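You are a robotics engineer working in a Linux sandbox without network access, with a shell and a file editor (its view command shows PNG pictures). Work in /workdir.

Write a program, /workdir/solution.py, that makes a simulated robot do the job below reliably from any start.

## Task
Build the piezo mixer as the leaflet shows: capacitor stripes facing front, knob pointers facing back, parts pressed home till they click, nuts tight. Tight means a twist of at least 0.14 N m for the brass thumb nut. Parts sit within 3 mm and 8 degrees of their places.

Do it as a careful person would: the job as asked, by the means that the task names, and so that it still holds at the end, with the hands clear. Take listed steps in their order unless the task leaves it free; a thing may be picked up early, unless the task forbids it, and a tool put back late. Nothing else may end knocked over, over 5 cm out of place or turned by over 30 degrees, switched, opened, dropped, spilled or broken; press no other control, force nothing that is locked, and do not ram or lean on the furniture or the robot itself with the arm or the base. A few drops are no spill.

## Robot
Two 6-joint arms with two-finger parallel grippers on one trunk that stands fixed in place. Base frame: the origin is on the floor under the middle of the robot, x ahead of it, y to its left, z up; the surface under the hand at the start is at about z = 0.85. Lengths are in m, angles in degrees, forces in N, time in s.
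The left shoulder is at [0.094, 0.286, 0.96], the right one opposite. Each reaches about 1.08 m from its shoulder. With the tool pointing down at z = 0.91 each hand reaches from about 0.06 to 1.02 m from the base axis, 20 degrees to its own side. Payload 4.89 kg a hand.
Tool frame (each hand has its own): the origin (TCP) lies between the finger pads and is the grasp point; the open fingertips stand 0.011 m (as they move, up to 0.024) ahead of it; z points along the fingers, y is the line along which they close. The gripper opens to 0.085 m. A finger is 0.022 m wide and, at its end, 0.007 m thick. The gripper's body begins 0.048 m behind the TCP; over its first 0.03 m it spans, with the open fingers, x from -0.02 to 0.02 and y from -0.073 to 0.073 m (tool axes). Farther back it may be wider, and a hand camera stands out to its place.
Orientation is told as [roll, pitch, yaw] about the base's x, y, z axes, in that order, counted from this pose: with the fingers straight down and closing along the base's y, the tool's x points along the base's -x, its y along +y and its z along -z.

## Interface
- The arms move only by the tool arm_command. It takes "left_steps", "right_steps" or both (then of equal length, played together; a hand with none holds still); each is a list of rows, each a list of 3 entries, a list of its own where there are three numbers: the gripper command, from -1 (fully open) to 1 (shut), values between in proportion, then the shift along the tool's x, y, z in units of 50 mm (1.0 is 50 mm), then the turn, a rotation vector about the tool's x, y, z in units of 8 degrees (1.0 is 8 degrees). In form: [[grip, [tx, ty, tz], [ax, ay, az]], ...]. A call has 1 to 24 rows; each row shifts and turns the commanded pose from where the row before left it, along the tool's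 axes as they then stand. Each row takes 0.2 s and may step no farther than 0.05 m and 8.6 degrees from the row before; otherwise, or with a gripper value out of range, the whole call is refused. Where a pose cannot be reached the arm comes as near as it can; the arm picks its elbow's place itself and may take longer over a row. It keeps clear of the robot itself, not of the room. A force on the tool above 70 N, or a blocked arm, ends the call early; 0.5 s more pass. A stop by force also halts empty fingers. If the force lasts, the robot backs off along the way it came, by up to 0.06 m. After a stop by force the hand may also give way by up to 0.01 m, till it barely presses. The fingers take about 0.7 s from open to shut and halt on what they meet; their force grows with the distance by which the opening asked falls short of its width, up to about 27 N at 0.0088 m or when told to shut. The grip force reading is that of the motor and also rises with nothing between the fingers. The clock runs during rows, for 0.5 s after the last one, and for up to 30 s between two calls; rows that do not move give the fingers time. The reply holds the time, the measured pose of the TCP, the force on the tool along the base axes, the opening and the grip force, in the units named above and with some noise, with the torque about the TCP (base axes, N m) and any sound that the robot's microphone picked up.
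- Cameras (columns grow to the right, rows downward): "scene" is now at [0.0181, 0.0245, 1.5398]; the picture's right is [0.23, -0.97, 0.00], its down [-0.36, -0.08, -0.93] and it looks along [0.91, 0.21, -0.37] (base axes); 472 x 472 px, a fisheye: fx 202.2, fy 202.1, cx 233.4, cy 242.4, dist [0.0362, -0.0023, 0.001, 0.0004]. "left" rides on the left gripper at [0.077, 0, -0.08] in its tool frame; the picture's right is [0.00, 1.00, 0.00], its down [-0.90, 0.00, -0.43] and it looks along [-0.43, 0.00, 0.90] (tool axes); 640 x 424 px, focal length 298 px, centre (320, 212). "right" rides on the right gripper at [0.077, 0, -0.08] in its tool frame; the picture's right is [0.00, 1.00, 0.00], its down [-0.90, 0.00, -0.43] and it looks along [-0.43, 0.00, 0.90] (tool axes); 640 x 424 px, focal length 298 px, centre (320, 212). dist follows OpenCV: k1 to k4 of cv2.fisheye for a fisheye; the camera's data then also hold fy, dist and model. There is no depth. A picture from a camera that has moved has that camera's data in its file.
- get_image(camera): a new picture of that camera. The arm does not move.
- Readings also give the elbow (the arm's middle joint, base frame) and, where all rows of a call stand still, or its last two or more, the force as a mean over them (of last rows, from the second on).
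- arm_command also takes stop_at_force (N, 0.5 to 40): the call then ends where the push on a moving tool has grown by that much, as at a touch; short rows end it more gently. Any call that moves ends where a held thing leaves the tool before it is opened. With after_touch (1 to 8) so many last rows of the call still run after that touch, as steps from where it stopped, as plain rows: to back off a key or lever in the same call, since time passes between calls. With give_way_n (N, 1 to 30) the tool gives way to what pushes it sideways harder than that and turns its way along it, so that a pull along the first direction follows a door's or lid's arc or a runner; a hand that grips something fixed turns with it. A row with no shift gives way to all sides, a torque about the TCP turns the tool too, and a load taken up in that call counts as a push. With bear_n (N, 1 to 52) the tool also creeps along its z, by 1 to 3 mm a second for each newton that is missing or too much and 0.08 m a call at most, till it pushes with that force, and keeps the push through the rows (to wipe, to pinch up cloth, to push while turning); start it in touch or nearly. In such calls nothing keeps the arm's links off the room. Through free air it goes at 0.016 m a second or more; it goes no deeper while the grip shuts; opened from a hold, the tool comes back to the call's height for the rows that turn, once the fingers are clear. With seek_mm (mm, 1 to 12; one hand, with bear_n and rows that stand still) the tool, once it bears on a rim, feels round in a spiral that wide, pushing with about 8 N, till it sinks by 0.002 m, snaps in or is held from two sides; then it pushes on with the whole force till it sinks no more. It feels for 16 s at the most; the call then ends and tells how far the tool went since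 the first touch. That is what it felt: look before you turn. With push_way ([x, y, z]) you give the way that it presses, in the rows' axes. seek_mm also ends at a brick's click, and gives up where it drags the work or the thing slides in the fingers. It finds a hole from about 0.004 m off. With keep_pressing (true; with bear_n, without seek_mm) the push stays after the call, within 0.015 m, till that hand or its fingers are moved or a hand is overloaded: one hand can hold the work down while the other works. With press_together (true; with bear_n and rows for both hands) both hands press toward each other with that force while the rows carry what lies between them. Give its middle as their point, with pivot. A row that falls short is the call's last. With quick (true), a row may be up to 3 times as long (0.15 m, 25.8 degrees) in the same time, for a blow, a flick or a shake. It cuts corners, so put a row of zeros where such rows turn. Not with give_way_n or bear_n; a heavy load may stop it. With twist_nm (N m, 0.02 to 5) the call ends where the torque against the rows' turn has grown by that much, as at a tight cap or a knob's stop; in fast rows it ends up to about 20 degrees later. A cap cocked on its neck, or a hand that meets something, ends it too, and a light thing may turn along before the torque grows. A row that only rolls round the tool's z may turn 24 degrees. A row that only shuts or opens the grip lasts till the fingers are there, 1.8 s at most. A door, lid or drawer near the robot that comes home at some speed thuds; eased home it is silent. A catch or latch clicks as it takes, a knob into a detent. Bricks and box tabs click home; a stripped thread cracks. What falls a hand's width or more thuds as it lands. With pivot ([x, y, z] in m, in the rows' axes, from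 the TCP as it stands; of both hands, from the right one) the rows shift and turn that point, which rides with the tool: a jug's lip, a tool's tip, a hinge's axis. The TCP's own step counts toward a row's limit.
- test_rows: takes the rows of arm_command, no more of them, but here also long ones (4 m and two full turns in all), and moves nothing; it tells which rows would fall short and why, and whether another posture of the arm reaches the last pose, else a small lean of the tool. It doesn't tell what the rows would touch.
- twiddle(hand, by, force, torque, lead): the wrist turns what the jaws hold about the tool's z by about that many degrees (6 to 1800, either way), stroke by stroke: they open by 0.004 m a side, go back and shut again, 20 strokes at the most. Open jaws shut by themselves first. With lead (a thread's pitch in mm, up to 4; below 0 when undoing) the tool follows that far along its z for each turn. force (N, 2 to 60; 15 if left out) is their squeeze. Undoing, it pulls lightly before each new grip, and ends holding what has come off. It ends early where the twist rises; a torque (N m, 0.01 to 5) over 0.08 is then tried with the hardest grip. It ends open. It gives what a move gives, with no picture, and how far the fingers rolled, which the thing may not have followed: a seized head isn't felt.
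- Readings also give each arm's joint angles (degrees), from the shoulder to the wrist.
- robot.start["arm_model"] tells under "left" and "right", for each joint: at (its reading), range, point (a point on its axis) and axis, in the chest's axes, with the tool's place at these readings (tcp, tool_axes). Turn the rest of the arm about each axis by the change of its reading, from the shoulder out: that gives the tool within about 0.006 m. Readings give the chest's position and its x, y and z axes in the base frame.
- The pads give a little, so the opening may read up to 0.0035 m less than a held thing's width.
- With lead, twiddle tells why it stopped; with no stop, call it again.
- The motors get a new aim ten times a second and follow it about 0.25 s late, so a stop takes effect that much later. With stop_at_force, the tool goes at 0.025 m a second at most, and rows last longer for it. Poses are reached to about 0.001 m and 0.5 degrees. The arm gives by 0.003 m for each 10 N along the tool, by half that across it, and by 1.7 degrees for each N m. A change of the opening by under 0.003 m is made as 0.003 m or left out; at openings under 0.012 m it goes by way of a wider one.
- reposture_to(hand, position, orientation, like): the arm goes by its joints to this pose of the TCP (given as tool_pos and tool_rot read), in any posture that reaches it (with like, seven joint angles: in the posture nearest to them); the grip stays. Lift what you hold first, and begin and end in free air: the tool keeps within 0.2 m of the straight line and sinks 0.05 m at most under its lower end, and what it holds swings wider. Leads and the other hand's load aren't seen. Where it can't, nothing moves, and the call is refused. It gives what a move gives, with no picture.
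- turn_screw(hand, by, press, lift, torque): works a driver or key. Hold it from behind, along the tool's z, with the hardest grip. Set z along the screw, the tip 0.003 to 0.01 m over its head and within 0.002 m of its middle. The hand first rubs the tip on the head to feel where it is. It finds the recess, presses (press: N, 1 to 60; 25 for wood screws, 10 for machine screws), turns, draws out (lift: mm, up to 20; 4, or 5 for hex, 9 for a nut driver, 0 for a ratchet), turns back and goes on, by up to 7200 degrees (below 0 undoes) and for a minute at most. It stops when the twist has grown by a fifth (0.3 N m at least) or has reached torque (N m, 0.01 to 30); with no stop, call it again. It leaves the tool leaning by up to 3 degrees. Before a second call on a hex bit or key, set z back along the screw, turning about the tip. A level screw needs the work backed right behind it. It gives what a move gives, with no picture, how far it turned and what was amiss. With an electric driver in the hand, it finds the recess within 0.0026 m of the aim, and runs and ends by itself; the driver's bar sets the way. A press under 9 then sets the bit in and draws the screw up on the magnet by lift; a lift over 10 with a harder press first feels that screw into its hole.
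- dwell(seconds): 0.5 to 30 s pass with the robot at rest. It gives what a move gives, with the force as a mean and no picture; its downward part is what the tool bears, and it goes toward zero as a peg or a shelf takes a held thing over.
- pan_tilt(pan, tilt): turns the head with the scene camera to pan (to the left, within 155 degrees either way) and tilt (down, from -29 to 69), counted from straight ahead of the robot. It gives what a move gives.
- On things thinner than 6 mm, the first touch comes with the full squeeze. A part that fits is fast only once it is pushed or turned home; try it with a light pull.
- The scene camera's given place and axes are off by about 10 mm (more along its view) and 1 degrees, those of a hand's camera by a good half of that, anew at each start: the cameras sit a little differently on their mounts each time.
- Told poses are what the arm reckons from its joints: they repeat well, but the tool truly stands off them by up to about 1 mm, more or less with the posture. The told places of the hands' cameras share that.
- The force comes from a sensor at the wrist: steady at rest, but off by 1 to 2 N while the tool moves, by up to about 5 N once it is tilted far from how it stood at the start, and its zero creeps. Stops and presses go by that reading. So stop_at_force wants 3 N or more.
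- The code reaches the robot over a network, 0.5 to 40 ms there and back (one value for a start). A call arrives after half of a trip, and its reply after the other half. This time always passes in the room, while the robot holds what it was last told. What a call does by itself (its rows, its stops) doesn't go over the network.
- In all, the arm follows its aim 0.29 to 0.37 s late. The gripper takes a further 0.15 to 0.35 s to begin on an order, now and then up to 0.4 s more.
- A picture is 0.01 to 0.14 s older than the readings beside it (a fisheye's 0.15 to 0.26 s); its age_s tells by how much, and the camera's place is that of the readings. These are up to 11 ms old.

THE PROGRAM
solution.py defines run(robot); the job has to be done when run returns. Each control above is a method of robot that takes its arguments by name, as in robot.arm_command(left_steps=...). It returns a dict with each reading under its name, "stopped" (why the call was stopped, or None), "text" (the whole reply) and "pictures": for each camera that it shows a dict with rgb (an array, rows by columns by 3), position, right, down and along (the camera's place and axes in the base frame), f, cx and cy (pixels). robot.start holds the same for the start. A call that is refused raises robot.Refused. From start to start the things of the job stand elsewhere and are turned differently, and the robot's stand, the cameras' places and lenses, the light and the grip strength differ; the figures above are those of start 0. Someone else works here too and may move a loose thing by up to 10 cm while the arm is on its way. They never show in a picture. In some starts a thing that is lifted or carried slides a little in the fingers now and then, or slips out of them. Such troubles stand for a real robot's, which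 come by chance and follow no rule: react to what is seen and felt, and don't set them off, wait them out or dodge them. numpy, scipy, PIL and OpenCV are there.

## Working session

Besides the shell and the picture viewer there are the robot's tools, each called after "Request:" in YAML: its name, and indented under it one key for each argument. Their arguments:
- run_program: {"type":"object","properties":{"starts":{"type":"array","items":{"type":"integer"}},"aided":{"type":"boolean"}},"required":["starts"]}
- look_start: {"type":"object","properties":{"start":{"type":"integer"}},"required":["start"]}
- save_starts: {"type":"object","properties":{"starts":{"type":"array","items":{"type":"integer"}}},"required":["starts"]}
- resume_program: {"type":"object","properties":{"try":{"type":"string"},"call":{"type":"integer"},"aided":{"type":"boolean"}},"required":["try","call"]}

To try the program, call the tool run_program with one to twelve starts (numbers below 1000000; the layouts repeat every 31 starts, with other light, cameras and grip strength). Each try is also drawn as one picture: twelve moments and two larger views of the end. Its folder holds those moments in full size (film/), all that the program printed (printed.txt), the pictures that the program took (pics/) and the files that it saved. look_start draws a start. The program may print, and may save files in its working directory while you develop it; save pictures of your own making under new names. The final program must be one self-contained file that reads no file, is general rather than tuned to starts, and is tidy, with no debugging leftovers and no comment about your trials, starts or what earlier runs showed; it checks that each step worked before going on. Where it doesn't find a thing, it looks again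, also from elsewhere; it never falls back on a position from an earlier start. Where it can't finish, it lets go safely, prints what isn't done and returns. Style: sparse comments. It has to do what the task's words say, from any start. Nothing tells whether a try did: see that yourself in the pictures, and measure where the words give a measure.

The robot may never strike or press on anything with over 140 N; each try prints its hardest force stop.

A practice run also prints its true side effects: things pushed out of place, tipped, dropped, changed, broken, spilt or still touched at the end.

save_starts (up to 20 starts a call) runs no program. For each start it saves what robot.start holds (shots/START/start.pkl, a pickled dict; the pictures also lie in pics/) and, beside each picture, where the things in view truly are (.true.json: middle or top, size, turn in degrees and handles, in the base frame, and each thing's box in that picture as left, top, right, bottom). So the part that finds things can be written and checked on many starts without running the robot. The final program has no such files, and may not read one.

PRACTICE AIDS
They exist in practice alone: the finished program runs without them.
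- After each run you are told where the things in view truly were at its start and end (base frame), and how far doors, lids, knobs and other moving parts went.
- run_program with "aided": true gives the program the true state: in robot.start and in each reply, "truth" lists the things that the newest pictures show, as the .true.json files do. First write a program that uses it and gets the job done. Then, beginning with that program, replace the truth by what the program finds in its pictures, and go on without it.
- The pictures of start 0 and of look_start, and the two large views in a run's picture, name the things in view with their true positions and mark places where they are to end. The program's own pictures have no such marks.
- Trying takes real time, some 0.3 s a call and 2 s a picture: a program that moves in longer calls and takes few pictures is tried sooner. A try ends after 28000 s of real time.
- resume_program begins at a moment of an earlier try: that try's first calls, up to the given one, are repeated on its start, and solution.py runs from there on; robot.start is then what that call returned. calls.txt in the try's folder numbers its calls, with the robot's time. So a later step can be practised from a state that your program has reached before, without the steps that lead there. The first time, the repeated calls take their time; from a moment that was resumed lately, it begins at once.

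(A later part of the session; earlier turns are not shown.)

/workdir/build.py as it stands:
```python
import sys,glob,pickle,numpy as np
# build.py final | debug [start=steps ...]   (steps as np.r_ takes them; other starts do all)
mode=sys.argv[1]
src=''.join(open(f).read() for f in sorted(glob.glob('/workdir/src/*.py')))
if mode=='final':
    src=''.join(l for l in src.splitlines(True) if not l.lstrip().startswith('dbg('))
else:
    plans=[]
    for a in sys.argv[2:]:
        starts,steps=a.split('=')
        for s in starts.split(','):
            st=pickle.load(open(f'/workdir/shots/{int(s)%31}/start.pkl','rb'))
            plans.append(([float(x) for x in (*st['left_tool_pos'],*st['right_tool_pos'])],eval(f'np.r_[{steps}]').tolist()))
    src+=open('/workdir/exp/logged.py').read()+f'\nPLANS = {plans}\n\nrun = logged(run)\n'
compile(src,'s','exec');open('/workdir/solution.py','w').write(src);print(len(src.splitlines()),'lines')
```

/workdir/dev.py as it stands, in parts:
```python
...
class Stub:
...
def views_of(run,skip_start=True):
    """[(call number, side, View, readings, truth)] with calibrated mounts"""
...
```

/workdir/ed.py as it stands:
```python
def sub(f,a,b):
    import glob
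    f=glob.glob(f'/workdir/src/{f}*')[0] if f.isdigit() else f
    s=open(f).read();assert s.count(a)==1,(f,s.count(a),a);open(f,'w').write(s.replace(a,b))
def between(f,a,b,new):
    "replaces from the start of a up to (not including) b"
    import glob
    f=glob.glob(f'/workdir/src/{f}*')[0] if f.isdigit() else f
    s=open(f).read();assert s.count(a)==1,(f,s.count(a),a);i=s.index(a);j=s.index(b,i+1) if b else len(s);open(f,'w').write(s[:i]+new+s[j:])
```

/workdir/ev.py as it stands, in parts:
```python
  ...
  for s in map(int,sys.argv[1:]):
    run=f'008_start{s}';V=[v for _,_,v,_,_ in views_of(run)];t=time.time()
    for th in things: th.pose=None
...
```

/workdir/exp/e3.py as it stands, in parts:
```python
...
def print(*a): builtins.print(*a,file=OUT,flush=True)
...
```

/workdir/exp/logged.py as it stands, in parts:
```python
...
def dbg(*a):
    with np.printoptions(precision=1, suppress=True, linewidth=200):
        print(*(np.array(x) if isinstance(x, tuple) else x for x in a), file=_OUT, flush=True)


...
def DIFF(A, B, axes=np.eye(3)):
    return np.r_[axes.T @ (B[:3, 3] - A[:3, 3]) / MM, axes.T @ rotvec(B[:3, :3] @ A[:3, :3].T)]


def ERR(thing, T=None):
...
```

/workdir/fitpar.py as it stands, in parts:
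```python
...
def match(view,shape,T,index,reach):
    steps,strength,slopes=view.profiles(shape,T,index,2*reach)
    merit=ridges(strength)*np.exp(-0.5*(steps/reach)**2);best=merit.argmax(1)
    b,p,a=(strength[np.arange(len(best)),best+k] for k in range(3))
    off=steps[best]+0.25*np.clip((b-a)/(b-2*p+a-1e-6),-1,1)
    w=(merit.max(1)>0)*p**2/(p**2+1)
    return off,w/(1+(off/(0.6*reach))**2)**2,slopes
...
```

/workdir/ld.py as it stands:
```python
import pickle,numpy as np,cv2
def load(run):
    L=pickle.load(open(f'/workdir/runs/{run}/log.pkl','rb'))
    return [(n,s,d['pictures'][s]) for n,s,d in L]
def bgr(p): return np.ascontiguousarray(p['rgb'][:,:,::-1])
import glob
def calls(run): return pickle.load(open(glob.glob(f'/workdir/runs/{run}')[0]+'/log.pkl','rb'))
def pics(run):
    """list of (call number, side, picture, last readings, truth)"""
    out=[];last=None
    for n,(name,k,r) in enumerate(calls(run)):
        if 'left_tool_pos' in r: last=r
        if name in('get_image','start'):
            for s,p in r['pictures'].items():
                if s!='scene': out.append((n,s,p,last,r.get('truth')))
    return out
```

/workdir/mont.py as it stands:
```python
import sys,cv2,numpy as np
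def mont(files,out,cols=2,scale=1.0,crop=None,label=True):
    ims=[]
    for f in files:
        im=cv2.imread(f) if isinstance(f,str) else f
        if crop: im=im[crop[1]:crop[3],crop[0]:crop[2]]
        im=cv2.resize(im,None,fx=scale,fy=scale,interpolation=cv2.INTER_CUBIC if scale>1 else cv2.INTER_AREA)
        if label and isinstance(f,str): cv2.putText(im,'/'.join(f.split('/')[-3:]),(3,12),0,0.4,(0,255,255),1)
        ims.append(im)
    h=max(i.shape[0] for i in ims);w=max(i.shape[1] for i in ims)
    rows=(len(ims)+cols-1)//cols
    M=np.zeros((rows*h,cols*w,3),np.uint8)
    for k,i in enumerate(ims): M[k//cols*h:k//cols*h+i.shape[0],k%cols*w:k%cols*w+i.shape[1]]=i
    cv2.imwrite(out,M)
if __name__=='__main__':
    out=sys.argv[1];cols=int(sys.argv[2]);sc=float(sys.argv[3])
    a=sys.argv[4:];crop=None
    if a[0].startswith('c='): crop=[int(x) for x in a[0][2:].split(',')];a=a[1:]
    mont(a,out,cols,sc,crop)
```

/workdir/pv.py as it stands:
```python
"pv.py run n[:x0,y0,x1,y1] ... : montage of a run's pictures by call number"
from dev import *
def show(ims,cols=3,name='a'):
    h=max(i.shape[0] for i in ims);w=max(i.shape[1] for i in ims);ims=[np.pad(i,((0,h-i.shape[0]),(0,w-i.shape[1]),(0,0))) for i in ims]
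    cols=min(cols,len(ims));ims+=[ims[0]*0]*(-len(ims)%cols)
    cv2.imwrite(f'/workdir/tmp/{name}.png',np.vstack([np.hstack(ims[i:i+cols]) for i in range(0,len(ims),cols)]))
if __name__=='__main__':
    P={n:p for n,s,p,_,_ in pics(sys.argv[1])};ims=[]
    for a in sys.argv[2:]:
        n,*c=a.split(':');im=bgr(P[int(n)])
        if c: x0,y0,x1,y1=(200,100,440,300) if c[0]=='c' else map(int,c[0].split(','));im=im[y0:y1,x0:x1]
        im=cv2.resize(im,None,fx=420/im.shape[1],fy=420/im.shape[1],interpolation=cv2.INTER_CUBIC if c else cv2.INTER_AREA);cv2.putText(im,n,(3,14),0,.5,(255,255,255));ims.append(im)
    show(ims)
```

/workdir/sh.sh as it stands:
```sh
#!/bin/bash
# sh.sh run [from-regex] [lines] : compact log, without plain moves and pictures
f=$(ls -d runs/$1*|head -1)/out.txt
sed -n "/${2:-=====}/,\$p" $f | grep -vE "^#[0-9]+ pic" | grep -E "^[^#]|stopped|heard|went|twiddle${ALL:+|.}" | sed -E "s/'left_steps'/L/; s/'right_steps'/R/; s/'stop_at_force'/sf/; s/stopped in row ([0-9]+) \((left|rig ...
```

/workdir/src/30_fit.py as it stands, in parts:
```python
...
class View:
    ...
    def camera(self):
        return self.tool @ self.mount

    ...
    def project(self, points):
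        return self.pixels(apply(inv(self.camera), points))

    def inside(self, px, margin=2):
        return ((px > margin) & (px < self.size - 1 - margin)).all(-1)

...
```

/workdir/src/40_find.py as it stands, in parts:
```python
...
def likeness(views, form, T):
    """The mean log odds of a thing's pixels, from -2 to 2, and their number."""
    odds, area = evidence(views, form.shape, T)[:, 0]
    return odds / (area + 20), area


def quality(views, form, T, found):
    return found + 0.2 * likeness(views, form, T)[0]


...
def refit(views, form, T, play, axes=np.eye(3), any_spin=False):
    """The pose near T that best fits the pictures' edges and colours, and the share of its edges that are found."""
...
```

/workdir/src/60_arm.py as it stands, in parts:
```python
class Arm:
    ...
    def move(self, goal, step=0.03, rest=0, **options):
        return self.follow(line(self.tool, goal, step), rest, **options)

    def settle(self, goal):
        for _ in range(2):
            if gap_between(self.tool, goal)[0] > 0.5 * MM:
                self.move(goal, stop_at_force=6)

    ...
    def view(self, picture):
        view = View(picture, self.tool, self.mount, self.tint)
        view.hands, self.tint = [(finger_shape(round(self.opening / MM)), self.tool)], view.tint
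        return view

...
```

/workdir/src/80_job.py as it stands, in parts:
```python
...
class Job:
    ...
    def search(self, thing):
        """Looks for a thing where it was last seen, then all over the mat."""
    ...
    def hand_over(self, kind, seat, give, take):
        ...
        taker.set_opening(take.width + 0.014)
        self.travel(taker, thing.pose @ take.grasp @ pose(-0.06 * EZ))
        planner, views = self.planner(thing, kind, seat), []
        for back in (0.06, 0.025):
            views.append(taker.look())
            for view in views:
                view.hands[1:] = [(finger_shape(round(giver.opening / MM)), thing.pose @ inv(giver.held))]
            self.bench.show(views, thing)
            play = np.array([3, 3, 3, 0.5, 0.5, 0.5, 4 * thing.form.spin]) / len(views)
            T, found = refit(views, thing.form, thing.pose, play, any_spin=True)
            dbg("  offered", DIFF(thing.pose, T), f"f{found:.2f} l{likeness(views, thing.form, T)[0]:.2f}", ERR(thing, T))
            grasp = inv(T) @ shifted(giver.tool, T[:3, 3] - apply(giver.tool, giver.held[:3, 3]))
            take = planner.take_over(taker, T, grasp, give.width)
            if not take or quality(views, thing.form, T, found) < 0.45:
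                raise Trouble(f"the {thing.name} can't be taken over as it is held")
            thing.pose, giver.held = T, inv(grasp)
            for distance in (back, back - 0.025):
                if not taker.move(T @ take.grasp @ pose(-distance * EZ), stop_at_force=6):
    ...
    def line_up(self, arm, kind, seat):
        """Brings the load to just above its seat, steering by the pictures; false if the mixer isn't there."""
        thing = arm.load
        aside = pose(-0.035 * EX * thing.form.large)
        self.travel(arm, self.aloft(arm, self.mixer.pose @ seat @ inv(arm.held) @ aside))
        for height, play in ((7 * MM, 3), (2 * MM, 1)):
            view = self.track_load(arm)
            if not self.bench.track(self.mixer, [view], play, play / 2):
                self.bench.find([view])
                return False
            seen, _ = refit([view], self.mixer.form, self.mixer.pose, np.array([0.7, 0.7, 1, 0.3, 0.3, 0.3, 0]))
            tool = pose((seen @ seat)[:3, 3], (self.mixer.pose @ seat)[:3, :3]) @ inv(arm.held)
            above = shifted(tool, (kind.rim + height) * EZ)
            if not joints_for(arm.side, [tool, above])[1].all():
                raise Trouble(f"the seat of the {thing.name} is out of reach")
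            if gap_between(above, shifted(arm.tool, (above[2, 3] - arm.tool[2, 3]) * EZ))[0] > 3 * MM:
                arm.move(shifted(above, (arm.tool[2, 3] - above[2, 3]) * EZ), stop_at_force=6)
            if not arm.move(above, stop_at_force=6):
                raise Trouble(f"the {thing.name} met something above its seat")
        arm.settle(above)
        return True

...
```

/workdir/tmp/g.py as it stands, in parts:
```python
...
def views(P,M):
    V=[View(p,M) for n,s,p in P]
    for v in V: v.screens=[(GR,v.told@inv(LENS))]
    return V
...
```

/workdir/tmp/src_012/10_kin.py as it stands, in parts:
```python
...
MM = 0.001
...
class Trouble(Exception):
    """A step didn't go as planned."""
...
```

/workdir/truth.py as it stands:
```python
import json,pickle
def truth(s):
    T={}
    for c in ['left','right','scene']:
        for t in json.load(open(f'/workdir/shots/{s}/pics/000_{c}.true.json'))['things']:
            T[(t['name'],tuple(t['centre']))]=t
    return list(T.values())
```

```bash
cd /workdir && export OMP_NUM_THREADS=1 PYTHONPATH=/workdir:$PYTHONPATH && python - <<'EOF'
from ed import *
between('45','''        if found_slid > found + 0.08''','''        thing.pose = T

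    def relief''','''        if found_slid > found + 0.14 and (distance > 1.2 * MM or angle > 4):
            T, found = slid, found_slid
            dbg("  SLID", thing.name, DIFF(thing.pose, T, axes), f"f{found:.2f} l{likeness([view], form, T)[0]:.2f}", ERR(thing, T))
        if likeness([view], form, T)[1] > 300 and quality([view], form, T, found) < 0.3:
            raise Trouble(f"the {thing.name} sits askew in the fingers")
''')
EOF
ALL=1 W=170 bash sh.sh 013_start3 "^#14[3-9] " 26; W=170 bash sh.sh 013_start0 "plan yellow card" 22;  grep -h offered runs/013*/out.txt | sed -E 's/ +/ /g; s/-0\. /0 /g; s/\. / /g' | cut -c1-120 | awk 'NR%2==0' | head -30
```

```text
#143 t272.8 {L: 1, sf: 8} p[0.7623, 0.5535, 0.887] F[-0.4, 0.0, -0.8] w38.5 g0.1
#144 t274.2 {L: 4, sf: 6} p[0.762, 0.5519, 0.8782] F[0.1, -0.3, -0.4] w38.5 g0.1
#145 t275.6 {L: 1} p[0.7618, 0.5521, 0.8773] F[0.2, -0.3, -0.7] w28.0 g30.0
 held module [-0.8 0 -0.1 0 0.1 0 ] f0.73 l1.76 E[-0.8 0.6 0.2] tilt 0/0 yaw 0.1
 alt [-0.4 0 -0.4 0 0.6 0 ] 0.01
#147 t277.2 {L: 4} p[0.7617, 0.5521, 0.9714] F[-0.3, -0.5, -1.0] w28.0 g30.1
#148 t281.3 {L: 17} p[0.445, 0.0197, 0.9674] F[-0.2, 0.2, -1.1] w25.5 g1.5
 held module [0.3 0 0 0 0 0 ] f0.19 l-1.49 E[0.4 0.3 68.1] tilt 0/1 yaw 0.1
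 alt [0.3 0 1.2 0 -0.8 0 ] 0.12
TROUBLE the module sits askew in the fingers
#150 t281.9 {R: 1, sf: 10} p[0.3509, -0.3794, 1.0807] F[0.0, 0.2, -0.1] w35.2 g0.0 the held thing left the tool
#151 t282.9 {L: 1} p[0.4451, 0.0208, 0.9708] F[-0.4, -0.1, -1.6] w0.0 g21.7
TROUBLE the module slipped out of the fingers
#152 t284.4 {L: 1, sf: 10} p[0.4385, 0.0094, 0.9861] F[-0.6, 0.1, -1.1] w0.0 g21.6
#153 t285.9 {R: 1, sf: 10} p[0.3509, -0.3793, 1.1007] F[0.3, 0.5, 0.1] w35.2 g0.1
#154 t286.8 {R: 1} p[0.3503, -0.3795, 1.0803] F[0.5, 0.1, 0.2] w35.2 g0.0
#155 t289.5 {L: 10} p[0.4397, 0.049, 1.066] F[0.1, -0.1, -0.9] w85.3 g0.0
found module [447.8 26.2 861.5] [0 0 10] True 1.9 E[-0.2 0.2 -0.5] tilt 0/0 yaw 0.3
plan module True [('right', (0.1), ([0 , 0 , 26.4, 0 , 0 , -10 ]))]
#157 t293.6 {L: 15} p[0.4009, 0.3692, 1.3497] F[-0.1, -0.1, -1.1] w85.3 g0.1
#158 t296.7 {R: 12} p[0.4473, 0.0258, 0.9695] F[0.5, 0.0, 0.2] w38.5 g0.0
 track module [1.1 0.6 0 0 0 -1 ] f0.90 l1.92 1951 E[0.9 0.8 -0.5] tilt 0/0 yaw -0.7
#160 t299.6 {R: 2, sf: 8} p[0.4493, 0.0272, 0.919] F[0.4, 0.0, 0.5] w38.5 g0.1
 track module [0 0 0 0 0 0.3] f0.86 l1.93 3320 E[0.9 0.8 -0.5] tilt 0/0 yaw -0.4
#162 t301.5 {R: 1, sf: 8} p[0.4486, 0.0269, 0.8929] F[0.3, 0.0, 0.3] w38.5 g0.0
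#163 t303.0 {R: 4, sf: 6} p[0.4487, 0.0265, 0.8836] F[0.4, -0.3, 0.2] w38.5 g0.0
plan yellow card True [('left', (0.6), ([-19 , 0 , 15.7, 10 , 0 , 0 ])), ('right', (6.8), ([0 , 0 , 37.2, 0 , 0 , -10 ]))]
 track yellow card [0.2 0.7 0 0 0 -0.5] f0.81 l1.76 3018 E[0 0.9 -0.2] tilt 90/90 yaw -0.3
 track yellow card [0 -0.3 0 0 0 0 ] f0.77 l1.51 5445 E[0 0.5 -0.2] tilt 90/90 yaw -0.3
 held yellow card [-0.1 0 0 0 0 0 ] f0.80 l1.29 E[0.3 -0.1 -0.2] tilt 90/90 yaw -82.3
 alt [-0.5 0 0.6 0 -1.1 0 ] 0.03
 held yellow card [-0.3 0 0 0 0 0 ] f0.72 l0.47 E[-0.3 -0.5 -0.4] tilt 45/45 yaw -0.1
 alt [-0.6 0 0.6 0 0.8 0 ] 0.06
 offered [-1.7 -3.3 2.6 -0.1 0 -0.1] f0.80 l0.98 E[-1.1 -3.7 2.3] tilt 45/45 yaw -0.1
 offered [-0.2 -0.5 0.2 0 0 0 ] f0.76 l1.04 E[-1.3 -4.2 2.4] tilt 45/45 yaw -0.1
 held yellow card [0.3 0.1 0 0 0 0.1] f0.69 l1.17 E[-1.5 -4.2 2.4] tilt 45/45 yaw -0.2
 alt [0.2 0.1 1 0 0.9 0.1] 0.04
 held yellow card [0.1 0 0 0 0 0 ] f0.63 l0.71 E[0.3 -3 4 ] tilt 0/0 yaw -0.3
 alt [0.2 0 0.2 0 0.7 0 ] 0.01
 track chassis [0.2 0 0 0 0 0 ] f0.71 l1.51 94927 E[0.2 -0.7 0 ] tilt 0/0 yaw 0.0
 held yellow card [0.1 0 0 0 0 0 ] f0.63 l0.63 E[0 -2.7 3.6] tilt 0/0 yaw 0.2
 alt [-0.5 0 0.1 0 -2 0 ] 0.03
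 track chassis [0 0.2 0 0 0 0 ] f0.67 l1.36 154903 E[0.2 -0.4 0 ] tilt 0/0 yaw 0.0
#227 t435.8 {R: 1, sf: 6} p[0.5998, 0.1827, 0.9252] F[-0.7, 0.1, 2.1] w12.0 g26.4 STOP@1
TROUBLE the yellow card met something above its seat
#233 t449.2 {R: 13, sf: 4} p[0.4407, 0.0311, 0.8984] F[-0.4, 0.1, 1.5] w12.0 g26.7 STOP@7
found yellow card [451.7 31.7 855.8] [-10 0 0] True 1.77 E[-0.3 -1.3 -0.2] tilt 90/90 yaw 0.0
found yellow card [452.2 32.3 855.8] [-10 0 0] True 1.6 E[0.2 -0.7 -0.2] tilt 90/90 yaw -0.1
 offered [ 0.1 0.3 -0.3 0 -0.5 0.5] f0.68 l0.17 E[-0.4 -0.7 0 ] tilt 45/45 yaw -1.6
 offered [-0.3 -0.1 0.2 0 0 0 ] f0.77 l1.16 E[-0.6 -0.8 -0.3] tilt 45/45 yaw -0.0
 offered [-0.2 -0.5 0.2 0 0 0 ] f0.76 l1.04 E[-1.3 -4.2 2.4] tilt 45/45 yaw -0.1
 offered [-0.3 -0.2 0.3 0 0 0 ] f0.76 l1.10 E[-0.4 -2 0.9] tilt 45/45 yaw 0.2
 offered [ 0.1 -0.1 0 0 0 0 ] f0.86 l1.05 E[ 1 -0.8 -0.7] tilt 45/45 yaw -0.4
 offered [-0.1 0 0.1 0 0 0 ] f0.77 l1.14 E[-0.6 -0.9 -0.7] tilt 30/30 yaw -0.2
 offered [0 -0.1 -0.1 0 0 0 ] f0.75 l1.15 E[ 0.3 -1 -0.2] tilt 45/45 yaw 0.5
 offered [-0.3 -0.3 0.3 0 0 0 ] f0.81 l1.08 E[ 0.1 -0.7 0.3] tilt 45/45 yaw 0.9
 offered [ 0.1 0.1 -0.2 0 0 0 ] f0.77 l1.13 E[ 0.4 -0.2 -0.2] tilt 45/45 yaw 0.1
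 offered [ 0 0.1 0.5 0 0 0 ] f0.76 l1.00 E[-0.2 2.1 1.6] tilt 45/45 yaw 0.1
 offered [-0.1 0.2 -0.1 0 0.2 -0.2] f0.76 l1.07 E[ 0 -0.8 1.1] tilt 45/46 yaw 2.5
 offered [ 0.1 -0.4 -0.3 0 -0.4 -0.4] f0.74 l-0.87 E[0.6 0.5 0.5] tilt 45/45 yaw 2.9
 offered [ 0.1 0 -0.1 0 0 0 ] f0.83 l1.04 E[ 0.5 -0.2 -0.3] tilt 45/45 yaw -0.0
 offered [0 0.4 -0.1 0 0 -0.1] f0.79 l1.01 E[ 0.4 -0.8 0.3] tilt 45/45 yaw -0.0
 offered [-0.1 0.1 0 0 0 0 ] f0.79 l1.11 E[ 0.8 -0.3 0.9] tilt 45/45 yaw 0.4
 offered [-1.2 0.1 0.1 0 0 0 ] f0.78 l0.96 E[-1.5 2 1.8] tilt 45/45 yaw -0.1
 offered [-0.1 -0.2 0 0 0 0 ] f0.84 l1.05 E[0.3 0.4 0.9] tilt 45/45 yaw 0.1
 offered [-0.1 0.1 -0.2 0 0 0 ] f0.81 l1.07 E[ 0 -0.2 0.9] tilt 45/45 yaw -0.3
 offered [ 0.1 -0.2 -0.4 0 0 0 ] f0.77 l1.05 E[ 0.7 -0.8 -0.7] tilt 45/45 yaw -0.0
 offered [-0.1 0 -0.1 0 0 0 ] f0.80 l1.05 E[0 0.4 0.6] tilt 45/45 yaw 0.2
```

```bash
cd /workdir && export OMP_NUM_THREADS=1 PYTHONPATH=/workdir:$PYTHONPATH && python - <<'EOF'
from ed import *
sub('80','''            play = np.array([3, 3, 3, 0.5, 0.5, 0.5, 4 * thing.form.spin]) / len(views)
            T, found = refit(views, thing.form, thing.pose, play, any_spin=True)''','''            play = np.array([2.5, 2.5, 0.5, 0.5, 0.5, 0.5, 4 * thing.form.spin]) / len(views)
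            T, found = refit(views, thing.form, thing.pose, play, views[-1].camera[:3, :3], any_spin=True)''')
sub('80','''            if not arm.move(above, stop_at_force=6):
                raise Trouble(f"the {thing.name} met something above its seat")
        arm.settle(above)
''','''            if not arm.move(above, stop_at_force=6) and height > 5 * MM:
                raise Trouble(f"the {thing.name} met something above its seat")
        if not arm.stopped:
            arm.settle(above)
''')
EOF
cat mkb.py pt.py; python - <<'EOF'
from truth import truth
for s in range(31):
    odd=[(t['name'],t['tilt'],round(t['centre'][2]-.85,3)) for t in truth(s) if (t['tilt'] not in (0,90)) or ('module' in t['name'] and t['centre'][2]>.863) or ('card' in t['name'] and t['centre'][2]>.858)]
    if odd: print(s,odd)
EOF
```

```text
"cache the bench after the survey: mkb.py run..."
from dev import *
from ev import compare
for run in sys.argv[1:]:
    job=Job(Stub(calls(run)[0][2]));B=job.bench;V=[v for _,_,v,_,_ in views_of(run)][:6]
    B.measure(V);B.find(V);s=int(run.split('start')[1])%31
    print(s,*compare(B.things,all_truth(run)),sep=' | ',flush=True)
    pickle.dump(([(t.pose,t.level) for t in B.things],{k:v for k,v in vars(B).items() if k!='things'}),open(f'/workdir/tmp/bench{s}.pkl','wb'))
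from dev import *
from truth import truth
def layout(s):
    job=Job(Stub(pickle.load(open(f'/workdir/shots/{s}/start.pkl','rb'))));found,rest=pickle.load(open(f'/workdir/tmp/bench{s}.pkl','rb'))
    for th,(P,l) in zip(job.bench.things,found): th.pose,th.level=P,l
    vars(job.bench).update(rest);return job
def desc(c): return f"{c.arm.side[0].upper()}{c.cost:.1f}"
if __name__=='__main__':
  for s in map(int,sys.argv[1:]):
    job=layout(s);out=[];t=time.time()
    for kind,seat in job.steps:
        o=''
        for _ in range(4):
            if all(t.pose is None for t in job.bench.things if t.form is kind.form): o='LOST';thing=next(t for t in job.bench.things if t.form is kind.form);break
            try: thing,route,final=job.plan(kind,seat)
            except Trouble as e: o+='FAIL';thing=next(t for t in job.bench.things if t.form is kind.form);break
            o+=('' if thing.form is kind.form else thing.name)+'>'.join(map(desc,route))
            if final: break
            o+='~~' if route[0].loose else '~';thing.pose=route[0].end if not route[0].loose or thing.level else thing.form.lying(route[0].end[:3,3],thing.form.rests[-2:-1],360)[0]
        out+=[kind.name[:3]+kind.name.split()[-1][0]+':'+o] if len(o)>4 or o[-3:]>'2.5' else []
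        job.bench.things.remove(thing)
        solids=job.mixer.form.shape.solids+[x.moved(seat) for x in thing.form.shape.solids]
        job.mixer.form=Form(solids,'grey' if any(x.paint=='grey' for x in solids) else 'board',9)
    print(s,round(time.time()-t),'s',*out,flush=True)
3 [('mixer panel', 2, 0.021)]
7 [('yellow channel card', 39, 0.021)]
9 [('yellow channel card', 77, 0.018)]
11 [('orange output module', 7, 0.018)]
12 [('yellow channel card', 106, 0.011)]
30 [('yellow channel card', 107, 0.016)]
```

```bash
cd /workdir && export OMP_NUM_THREADS=1 PYTHONPATH=/workdir:$PYTHONPATH && (python mkb.py 008_start7 008_start9 > tmp/o1.txt & python mkb.py 008_start11 > tmp/o2.txt; wait; cat tmp/o1.txt tmp/o2.txt | cut -c1-400; python pt.py 7 9 11) ; python - <<'EOF'
from dev import *
from pv import show
import json
ims=[]
for s in (7,9,11,12,30):
    best=None
    if s<12:
        for n,side,v,last,t in views_of(f'008_start{s}'):
            for x in t:
                if ('module' in x['name'] and s==11) or (s!=11 and 'yellow channel' in x['name']):
                    px=v.project(np.array(x['centre']));d=np.linalg.norm(v.camera[:3,3]-x['centre'])
                    if v.inside(px,45): ims.append(cv2.resize(v.rgb[int(px[1])-45:int(px[1])+45,int(px[0])-45:int(px[0])+45,::-1].astype('u1'),(250,250),interpolation=cv2.INTER_CUBIC));cv2.putText(ims[-1],f'{s} {n}',(3,14),0,.5,(255,255,255))
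    else:
        for cam in ('left','right'):
            j=json.load(open(f'shots/{s}/pics/000_{cam}.true.json'));j=j if isinstance(j,list) else j['things']
            for x in j:
                if 'yellow channel' in x['name']:
                    b=x['box'];im=cv2.imread(f'shots/{s}/pics/000_{cam}.png');cx,cy=(b[0]+b[2])//2,(b[1]+b[3])//2
                    im=cv2.getRectSubPix(im,(90,90),(float(cx),float(cy)));ims.append(cv2.resize(im,(250,250),interpolation=cv2.INTER_CUBIC));cv2.putText(ims[-1],f'{s}',(3,14),0,.5,(255,255,255))
show(ims[:15],5)
EOF
```

```text
7 | yellow card d[-0.  3.  1.] tilt 47/39 yaw 0 | yellow knob d[-1.  1. -0.] tilt 0/0 yaw 16
9 | red card d[ 3.  4. -0.] tilt 90/90 yaw 1 | yellow card d[2. 2. 2.] tilt 78/77 yaw 0 | nut d[ 5.  1. -0.] tilt 0/0 yaw 0 | nut d[4. 2. 0.] tilt 0/0 yaw 0 | nut d[ 5.  2. -0.] tilt 0/0 yaw 0 | yellow knob d[-124.  516.   -0.] tilt 0/0 yaw -156
11 | module d[2. 0. 6.] tilt 173/7 yaw 0
7 19 s capc:L9.9~L0.0>R4.8 redc:L4.0~~R0.7>L6.6 yelc:L12.1 grec:L10.6~~L0.7>R6.6 bluc:L7.7~R0.6>L6.6 blak:L4.1
9 20 s capc:L9.5~R0.1>L4.5 redc:L4.8~~R0.7>L6.6 yelc:L2.2~~R0.5>L6.5 grec:L1.5>R5.4 bluc:L4.7~R0.5>L6.5 yelk:FAIL
11 19 s capc:L3.0 modm:L0.2~~L4.7~R0.2 redc:L0.6>R6.6 yelc:L4.2>R4.1 grec:L0.6>R6.6 bluc:L3.9~L0.7>R6.6Traceback (most recent call last):
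  File "<stdin>", line 18, in <module>
KeyError: 'box'
```

```bash
cd /workdir && export OMP_NUM_THREADS=1 PYTHONPATH=/workdir:$PYTHONPATH && python - <<'EOF'
from dev import *
from pv import show
import json
from truth import truth
ims=[]
for s in (7,9,11,12,30):
    if s<12:
        k=0
        for n,side,v,last,t in views_of(f'008_start{s}'):
            for x in t:
                if ('module' in x['name'] and s==11) or (s!=11 and 'yellow channel' in x['name']):
                    px=v.project(np.array(x['centre']))
                    if v.inside(px,20) and k<3: k+=1;ims.append(cv2.resize(cv2.getRectSubPix(v.rgb[:,:,::-1].astype('u1'),(90,90),tuple(map(float,px))),(250,250),interpolation=cv2.INTER_CUBIC));cv2.putText(ims[-1],f'{s} {n}',(3,14),0,.5,(255,255,255))
    else:
        st=pickle.load(open(f'shots/{s}/start.pkl','rb'));x=next(x for x in truth(s) if 'yellow channel' in x['name']);print(x)
        for cam in ('left','right'):
            a=Arm(Stub(st),cam);v=a.view(st['pictures'][cam]);px=v.project(np.array(x['centre']))
            if v.inside(px,0): ims.append(cv2.resize(cv2.getRectSubPix(v.rgb[:,:,::-1].astype('u1'),(90,90),tuple(map(float,px))),(250,250),interpolation=cv2.INTER_CUBIC));cv2.putText(ims[-1],f'{s}',(3,14),0,.5,(255,255,255))
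show(ims[:15],5)
EOF
```

```text
{'name': 'yellow channel card', 'centre': [0.785, 0.354, 0.861], 'size': [0.012, 0.04, 0.036], 'yaw': -93.0, 'tilt': 106, 'foot_top_z': [0.85, 0.872]}
{'name': 'yellow channel card', 'centre': [0.615, 0.469, 0.866], 'size': [0.012, 0.04, 0.036], 'yaw': -6.0, 'tilt': 107, 'foot_top_z': [0.855, 0.877], 'box': [182, 228, 192, 235]}
```

View /workdir/tmp/a.png

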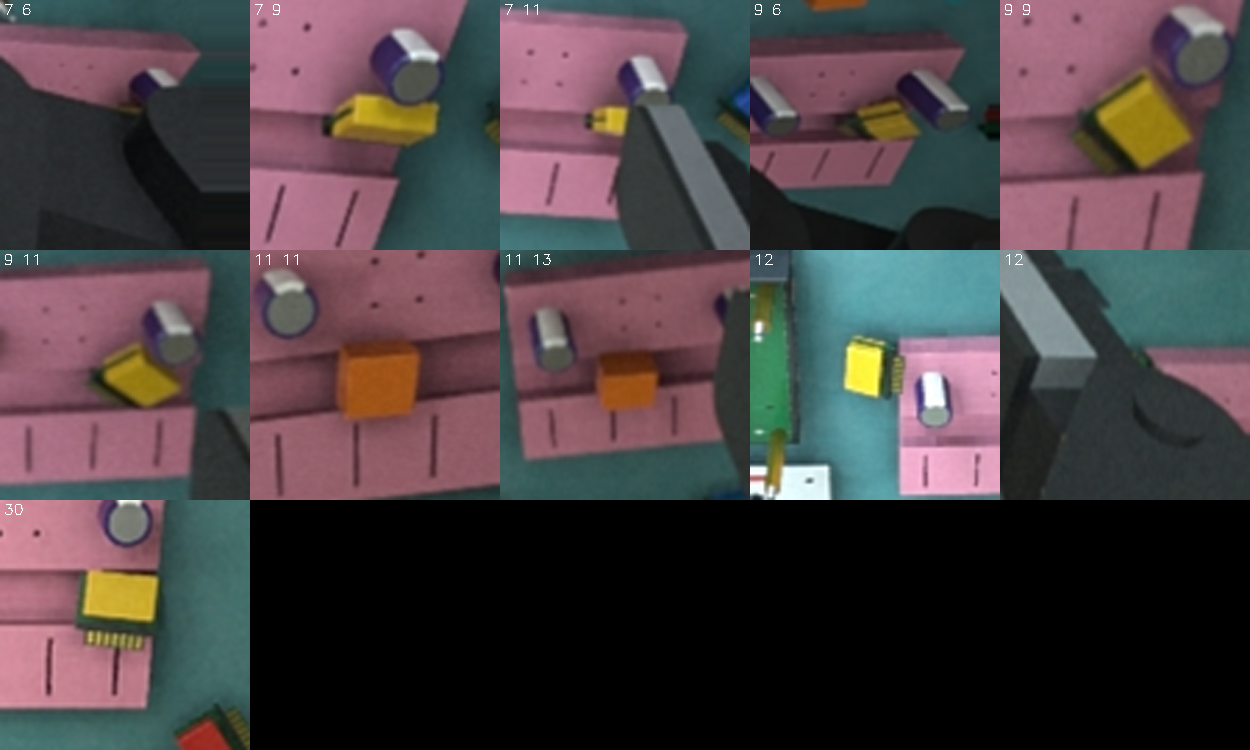

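```bash
cd /workdir && python build.py debug
```

```text
2106 lines
```

Request:
run_program:
  starts: [7,9,11,12]
  aided: true

```text
start 7: the program ran to its end; ended at 193 s after 106 calls; force stops 0; side effects: none; picture: runs/014_start7/film.png
truly, at the start (base frame, m): mixer chassis middle [0.641, 0.165, 0.887], turned 69.0 degrees; mixer panel middle [0.893, 0.162, 0.872], turned -91.0 degrees; block battery middle [0.639, 0.431, 0.859], turned -23.0 degrees; purple capacitor middle [0.741, 0.459, 0.873], turned -94.0 degrees; purple capacitor middle [0.734, 0.363, 0.873], turned -95.0 degrees; orange output module middle [0.919, 0.35, 0.862], turned -11.0 degrees; red channel card middle [0.895, 0.518, 0.856], turned 7.0 degrees; yellow channel card middle [0.768, 0.455, 0.871], turned 173.0 degrees; green channel card middle [0.992, 0.434, 0.856], turned 67.0 degrees; blue channel card middle [0.772, 0.53, 0.856], turned -41.0 degrees; brass thumb nut middle [0.686, -0.022, 0.855], turned -92.0 degrees; brass thumb nut middle [0.6, -0.042, 0.855], turned -109.0 degrees; brass thumb nut middle [0.746, -0.013, 0.855], turned -98.0 degrees; brass thumb nut middle [0.649, -0.074, 0.855], turned -70.0 degrees; red level knob middle [0.732, -0.074, 0.858], turned 151.0 degrees; yellow level knob middle [0.778, -0.051, 0.858], turned -171.0 degrees
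truly, at the end (base frame, m): mixer chassis middle [0.641, 0.165, 0.887], turned 69.0 degrees; mixer panel middle [0.893, 0.162, 0.872], turned -91.0 degrees; block battery middle [0.571, 0.126, 0.877], turned 69.0 degrees; purple capacitor middle [0.741, 0.459, 0.873], turned -95.0 degrees; orange output module middle [0.919, 0.35, 0.862], turned -11.0 degrees; red channel card middle [0.895, 0.518, 0.856], turned 7.0 degrees; yellow channel card middle [0.768, 0.455, 0.871], turned 173.0 degrees; green channel card middle [0.992, 0.434, 0.856], turned 67.0 degrees; blue channel card middle [0.772, 0.53, 0.856], turned -41.0 degrees; brass thumb nut middle [0.6, -0.042, 0.855], turned -109.0 degrees; pink parts rack middle [0.773, 0.408, 0.857], turned -95.0 degrees; sponge middle [0.7, -0.43, 0.866]; sprung tester contact middle [0.69, -0.545, 0.868], slid to -0.0 (shut 0.0, open 0.003); piezo mixer leaflet middle [1.089, 0.175, 0.983], turned -90.0 degrees
truly, parts that move: sprung tester contact slides from 0 (shut) to 3 (open) mm: -0 at the start, -0 to -0 on the way, -0 at the end
Stopped: there is no way to take the capacitor. Not done: capacitor, module, red card, yellow card, green card, blue card, panel, nut, nut, nut, nut, red knob, yellow knob, green knob, blue knob, black knob
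real 295 cpu 51 from 22:28:02

start 9: the program ran to its end; ended at 1335 s after 714 calls; force stops 0; side effects: none; picture: runs/014_start9/film.png
truly, at the start (base frame, m): mixer chassis middle [0.712, 0.166, 0.887], turned -91.0 degrees; mixer panel middle [0.898, 0.175, 0.872], turned -90.0 degrees; block battery middle [0.619, 0.431, 0.859], turned -127.0 degrees; purple capacitor middle [0.709, 0.451, 0.873], turned -87.0 degrees; purple capacitor middle [0.714, 0.355, 0.873], turned -87.0 degrees; orange output module middle [0.625, 0.37, 0.862], turned -82.0 degrees; red channel card middle [0.755, 0.545, 0.856], turned 8.0 degrees; yellow channel card middle [0.742, 0.437, 0.868], turned 3.0 degrees; green channel card middle [0.875, 0.457, 0.856], turned 88.0 degrees; blue channel card middle [0.872, 0.546, 0.856], turned -99.0 degrees; brass thumb nut middle [0.637, -0.004, 0.855], turned 20.0 degrees; brass thumb nut middle [0.571, -0.076, 0.855], turned -102.0 degrees; brass thumb nut middle [0.732, -0.009, 0.855], turned -81.0 degrees; brass thumb nut middle [0.596, 0.068, 0.855], turned -85.0 degrees; red level knob middle [0.693, -0.051, 0.858], turned -32.0 degrees; yellow level knob middle [0.875, -0.065, 0.858], turned -161.0 degrees
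truly, at the end (base frame, m): mixer chassis middle [0.711, 0.165, 0.887], turned -91.0 degrees; mixer panel middle [0.712, 0.165, 0.92], turned -91.0 degrees; orange output module middle [0.722, 0.083, 0.881], turned -91.0 degrees; brass thumb nut middle [0.771, 0.047, 0.917], turned -126.0 degrees; brass thumb nut middle [0.647, 0.049, 0.917], turned 109.0 degrees; red level knob middle [0.666, 0.246, 0.921], turned -92.0 degrees; yellow level knob middle [0.665, 0.21, 0.921], turned -91.0 degrees; green level knob middle [0.665, 0.174, 0.921], turned -90.0 degrees; blue level knob middle [0.664, 0.138, 0.921], turned -90.0 degrees; sponge middle [0.7, -0.43, 0.866]; sprung tester contact middle [0.69, -0.545, 0.868], slid to -0.0 (shut 0.0, open 0.003)
truly, parts that move: middle left small parts cabinet drawer slides from 0 (shut) to 125 (open) mm: 0 at the start, 0 to 0 on the way, 0 at the end; bottom left small parts cabinet drawer slides from 0 (shut) to 125 (open) mm: 0 at the start, 0 to 0 on the way, 0 at the end; top left small parts cabinet drawer slides from 0 (shut) to 125 (open) mm: 0 at the start, 0 to 0 on the way, 0 at the end; bottom middle small parts cabinet drawer slides from 0 (shut) to 125 (open) mm: 0 at the start, 0 to 0 on the way, 0 at the end; middle middle small parts cabinet drawer slides from 0 (shut) to 125 (open) mm: 0 at the start, 0 to 0 on the way, 0 at the end; sprung tester contact slides from 0 (shut) to 3 (open) mm: -0 at the start, -0 to -0 on the way, -0 at the end
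real 2206 cpu 104 from 22:28:02

start 11: the program ran to its end; ended at 1596 s after 894 calls; force stops 0; side effects: none; picture: runs/014_start11/film.png
truly, at the start (base frame, m): mixer chassis middle [0.43, 0.169, 0.887], turned -17.0 degrees; mixer panel middle [0.737, 0.146, 0.872], turned -91.0 degrees; block battery middle [0.754, 0.359, 0.859], turned -154.0 degrees; purple capacitor middle [0.567, 0.489, 0.873], turned -82.0 degrees; purple capacitor middle [0.581, 0.394, 0.873], turned -82.0 degrees; orange output module middle [0.613, 0.437, 0.868], turned -175.0 degrees; red channel card middle [0.5, 0.42, 0.856], turned 96.0 degrees; yellow channel card middle [0.788, 0.432, 0.856], turned 150.0 degrees; green channel card middle [0.659, 0.301, 0.856], turned -102.0 degrees; blue channel card middle [0.743, 0.518, 0.856], turned -72.0 degrees; brass thumb nut middle [0.43, 0.003, 0.855], turned -72.0 degrees; brass thumb nut middle [0.511, 0.003, 0.855], turned -80.0 degrees; brass thumb nut middle [0.532, -0.044, 0.855], turned -116.0 degrees; brass thumb nut middle [0.546, -0.093, 0.855], turned -112.0 degrees; red level knob middle [0.614, -0.019, 0.858], turned -54.0 degrees; yellow level knob middle [0.618, 0.024, 0.858], turned -163.0 degrees
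truly, at the end (base frame, m): mixer chassis middle [0.429, 0.169, 0.887], turned -17.0 degrees; mixer panel middle [0.428, 0.168, 0.92], turned -17.0 degrees; brass thumb nut middle [0.558, 0.194, 0.917], turned 135.0 degrees; brass thumb nut middle [0.523, 0.075, 0.917], turned 59.0 degrees; red level knob middle [0.339, 0.148, 0.921], turned -16.0 degrees; yellow level knob middle [0.373, 0.137, 0.921], turned -18.0 degrees; green level knob middle [0.408, 0.127, 0.921], turned -15.0 degrees; blue level knob middle [0.442, 0.116, 0.921], turned -18.0 degrees; large black knob middle [0.489, 0.113, 0.921], turned -16.0 degrees; sponge middle [0.55, -0.43, 0.866]; battery tester middle [0.56, -0.57, 0.861], turned -90.0 degrees; white battery cell middle [0.665, -0.358, 0.859], turned 0.0 degrees; purple battery cell middle [0.665, -0.328, 0.859], turned 0.0 degrees; blue parts tray middle [0.665, -0.34, 0.861], turned -90.0 degrees; green battery cell middle [0.665, -0.298, 0.859], turned 0.0 degrees; grey scrap tray middle [0.675, -0.54, 0.862], turned -90.0 degrees
truly, parts that move: middle left small parts cabinet drawer slides from 0 (shut) to 125 (open) mm: 0 at the start, 0 to 0 on the way, 0 at the end; bottom left small parts cabinet drawer slides from 0 (shut) to 125 (open) mm: 0 at the start, 0 to 0 on the way, 0 at the end; top left small parts cabinet drawer slides from 0 (shut) to 125 (open) mm: 0 at the start, 0 to 0 on the way, 0 at the end
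real 2552 cpu 108 from 22:28:02

start 12: the program ran to its end; ended at 1232 s after 674 calls; force stops 0; side effects: none; picture: runs/014_start12/film.png
truly, at the start (base frame, m): mixer chassis middle [0.77, 0.175, 0.887], turned -90.0 degrees; mixer panel middle [0.944, 0.194, 0.872], turned -90.0 degrees; block battery middle [0.888, 0.559, 0.859], turned -152.0 degrees; purple capacitor middle [0.793, 0.485, 0.873], turned -89.0 degrees; purple capacitor middle [0.795, 0.389, 0.873], turned -89.0 degrees; orange output module middle [0.974, 0.457, 0.862], turned -139.0 degrees; red channel card middle [0.999, 0.396, 0.856], turned 92.0 degrees; yellow channel card middle [0.785, 0.354, 0.861], turned -93.0 degrees; green channel card middle [0.633, 0.374, 0.856], turned -93.0 degrees; blue channel card middle [0.61, 0.158, 0.856], turned -91.0 degrees; brass thumb nut middle [0.701, -0.045, 0.855], turned -56.0 degrees; brass thumb nut middle [0.675, -0.103, 0.855], turned -94.0 degrees; brass thumb nut middle [0.744, -0.051, 0.855], turned -66.0 degrees; brass thumb nut middle [0.676, 0.01, 0.855], turned -15.0 degrees; red level knob middle [0.805, 0.003, 0.858], turned -79.0 degrees; yellow level knob middle [0.93, -0.009, 0.858], turned -136.0 degrees
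truly, at the end (base frame, m): mixer chassis middle [0.77, 0.175, 0.887], turned -89.0 degrees; mixer panel middle [0.771, 0.175, 0.92], turned -89.0 degrees; brass thumb nut middle [0.707, 0.291, 0.917], turned 65.0 degrees; brass thumb nut middle [0.831, 0.293, 0.917], turned -169.0 degrees; red level knob middle [0.723, 0.254, 0.921], turned -91.0 degrees
truly, parts that move: bottom left small parts cabinet drawer slides from 0 (shut) to 125 (open) mm: 0 at the start, 0 to 0 on the way, 0 at the end; middle left small parts cabinet drawer slides from 0 (shut) to 125 (open) mm: 0 at the start, 0 to 0 on the way, 0 at the end; top left small parts cabinet drawer slides from 0 (shut) to 125 (open) mm: 0 at the start, 0 to 0 on the way, 0 at the end; middle middle small parts cabinet drawer slides from 0 (shut) to 125 (open) mm: 0 at the start, 0 to 0 on the way, 0 at the end; bottom middle small parts cabinet drawer slides from 0 (shut) to 125 (open) mm: 0 at the start, 0 to 0 on the way, 0 at the end
real 2105 cpu 108 from 22:28:02
```

```bash
cd /workdir && export OMP_NUM_THREADS=1 PYTHONPATH=/workdir:$PYTHONPATH && cat > sm.py <<'EOF'
"sm.py runprefix : one-paragraph summary of each debug run"
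import sys,glob,re
for d in sorted(glob.glob(f'/workdir/runs/{sys.argv[1]}*'),key=lambda d:int(d.split('start')[1])):
    out=[];cur=None;t=0
    for l in open(d+'/out.txt'):
        m=re.match(r'#(\d+) t([\d.]+)',l)
        if m: n,t=m[1],float(m[2])
        if l.startswith('====='):
            if cur is not None: cur.append(f'{t-t0:.0f}s')
            w=l.split()[1:-2];cur=[w[0][:3]+(w[1][0] if len(w)>1 else '')+':'];out.append(cur);t0=t
        elif cur is None: continue
        elif l.startswith('plan'): cur.append(''.join(x[0].upper()+y for x,y in re.findall(r"'(left|right)', (?:np.float64\()?([\d.]+)",l))+('' if 'True' in l else '~'))
        elif l.startswith('TROUBLE'): cur.append(f'!!#{n} {l[8:].strip()}!!')
        elif l.startswith('  SLID'): cur.append('slid')
        elif l.startswith('DOUBT'): cur.append('doubt-'+l.split()[1])
        elif l.startswith('  pressed') and 'False' in l and cur[0][:3] not in('nut','pan'): cur.append('noclick')
        elif l.startswith('  tapped'): cur.append('tap'+l.split()[1][0])
        elif l.startswith('  seated') and 'knob' in l: cur.append('y'+re.search(r'(-?[\d.]+) *\] f',l)[1])
        elif l.startswith('Traceback'): cur.append('CRASH')
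        elif 'seek_mm' in l: cur.append('sk')
    print(d.split('start')[1],f'[{t:.0f}s]',' | '.join(' '.join(c) for c in out if len(c)>3 or len(c[1])>8 or not c[-1][:-1].isdigit() or int(c[-1][:-1])>110 or c[0][:3]=='nut' and int(c[-1][:-1])>95))
EOF
python sm.py 014; W=150 bash sh.sh 014_start7 "===== capacitor" 30
```

```text
7 [193s] bat: L2.4 sk 62s | cap: L0.5 sk 44s | cap: !!#59 there is no way to take the capacitor!! !!#67 there is no way to take the capacitor!! !!#74 there is no way to take the capacitor!! !!#82 there is no way to take the capacitor!! !!#90 there is no way to take the capacitor!! !!#97 there is no way to take the capacitor!! !!#105 there is no way to take the capacitor!!
9 [1335s] bat: L1.6 sk 64s | cap: L0.1 sk 45s | cap: L8.0~ R0.3L4.5 sk 113s | mod: L0.1 sk 34s | redc: L4.8~ R0.6L6.7 sk 90s | yelc: L1.6~ R0.6L6.5 R0.5L6.6 R0.5L6.6 sk 90s | grec: L1.6R5.4 sk 60s | bluc: L4.7~ L0.5R6.6 sk 93s | nut: L0.8 125s | nut: L0.8 124s | nut: L0.9 126s | nut: L0.9 118s | redk: L0.2 sk y-0.2 32s | yelk: R0.8 sk y-1.3 38s | grek: L0.1 y-3.5 y1.6 47s | bluk: L0.2 sk y0.5 36s | blak: R2.3 y-1.4
11 [1596s] bat: L2.2 slid sk 71s | cap: L0.2 sk 29s | cap: L3.2 sk 32s | mod: L3.2 sk 37s | redc: L0.8R6.7 L4.7~ L0.5R6.7 sk 87s | yelc: L4.2R4.2 sk 61s | grec: L0.6R6.7 sk 60s | bluc: L3.9~ R0.5L6.8 sk 97s | nut: L0.8 117s | nut: L0.8 125s | nut: L0.8 !!#437 the nut slipped out of the fingers!! L0.8 137s | nut: L0.1~ L0.0~ L0.0~ L0.0~ L0.0~ L0.0~ L0.0~ L0.0~ L0.0~ L0.0~ !!#719 the nut slipped out of the fingers!! L0.8 512s | redk: R0.0 y-0.7 34s | yelk: R0.3 y-0.9 32s | grek: L0.1 y0.9 39s | bluk: L0.0 sk y-1.2 34s | blak: R0.2 y0.6
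12 [1232s] bat: L5.7~ L1.1 sk 94s | cap: L0.1 sk 44s | cap: L2.8 sk 33s | mod: L2.8 slid sk 33s | redc: L2.0~ R2.5L6.5 sk 95s | yelc: L1.0~ R1.3L6.6 sk 92s | grec: L0.6R8.5 sk 62s | bluc: R0.6L6.5 sk 54s | nut: L0.8 127s | nut: L0.8 121s | nut: L0.9 120s | nut: L0.8 123s | redk: L0.1 y-7.6 y-2.7 43s | yelk: R3.1 y-5.6 y-1.2 45s | grek: R1.5 y-1.3 30s | bluk: R0.9 y-1.1 29s | blak: R3.1 R3.1 y2.
===== cap cpu 38
found cap [741.1 458.8 873 ] [0 0 10] True 0.8 E[0.1 -0.2 0 ] tilt 0/0 yaw -3.2
found yellow card [767.8 455.2 871.3] [-6.4 -0.4 7.7] False 0.67 E[-0.2 0.2 0.3] tilt 39/39 yaw -1.1
plan cap True [('left', (0.5), ([0 , 0 , 29.3, 0 , 0 , -10 ]))]
 track cap [-0.3 -0.5 0 0 0 -1.1] f0.83 l1.24 1686 E[-0.5 0.3 -0.1] tilt 0/0 yaw 0.9
 track cap [0 -0.2 0 0 0 -0.5] f0.79 l1.21 2549 E[-0.4 0 -0.1] tilt 0/0 yaw 0.4
 held cap [0.3 -0.1 0 0 0 -0.3] f0.82 l1.07 E[0 -0.4 -0.1] tilt 0/0 yaw 0.6
 alt [0.4 -0.1 0.1 0 0.1 -0.3] 0.00
 held cap [0 0 0 0 0 -0.3] f0.77 l0.72 E[-0.1 0.3 -0.2] tilt 0/0 yaw 1.1
 alt [-0.1 0 0.1 0 -0.3 -0.4] 0.00
 track chassis [-0.1 -0.7 0 0 0 0 ] f0.73 l1.39 99726 E[0.1 -0.3 0 ] tilt 0/0 yaw -0.1
 held cap [0 0 0 0 0 0.1] f0.78 l0.19 E[-0.6 0.5 -0.4] tilt 0/0 yaw 0.9
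 alt [-0.4 -0.1 0.2 0 -0.6 0.2] 0.01
 track chassis [-0.1 0.5 0 0 0 0 ] f0.69 l1.32 163198 E[0 0.2 0 ] tilt 0/0 yaw -0.0
#55 t109.4 {L: 6, sf: 5} p[0.5955, 0.1913, 0.9115] F[0.2, -0.1, 1.7] w22.1 g25.1 STOP@5
 touched [0.3 -0.1 5.9 -0.2 -0.1 0 ] E[-0.2 0.1 -0.1] tilt 0/0 yaw 0.9
#56 t117.9 {L: 6, 'bear_n': 21.402, 'seek_mm': 4} p[0.5952, 0.191, 0.9045] F[-1.1, 0.1, 2.5] w22.1 g25.8 went: [-0.0004, -0.0001, -0.0067] heard: snap
 pressed True [0.1 -0.5 -1.1 -0.4 -0.3 0.6] E[0.6 -0.2 -1.1] tilt 0/0 yaw 0.5
 track chassis [-0.2 -0.2 0 0 0 0.1] f0.73 l1.37 102970 E[-0.3 0 0 ] tilt 0/0 yaw 0.1
 seated cap [0.1 0 0.3 0 0 0.2] f0.80 l-0.06 E[0.4 0 0.2] tilt 0/0 yaw 0.3
===== cap cpu 41
TROUBLE there is no way to take the cap
found cap [740.7 459.1 873 ] [0 0 10] True 0.84 E[-0.3 0.1 0 ] tilt 0/0 yaw 0.0
found yellow card [767.7 455.4 870.5] [6.2 0.1 7.8] False 0.74 E[-0.3 0.4 -0.5] tilt 39/39 yaw -0.8
TROUBLE there is no way to take the cap
found cap [741 458.7 873 ] [0 0 10] True 0.85 E[0 -0.3 0 ] tilt 0/0 yaw -2.5
found yellow card [767.7 458.5 874 ] [5.3 4.8 7 ] False 0.64 E[-0.3 3.5 3 ] tilt 45/39 yaw -18.3
TROUBLE there is no way to take the cap
found cap [740.9 459.1 873 ] [0 0 10] True 0.87 E[-0.1 0.1 0 ] tilt 0/0 yaw 0.0
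found yellow card [767.6 457.4 874.5] [5.8 1.7 7.9] False 0.66 E[-0.4 2.4 3.5] tilt 39/39 yaw -8.3
```

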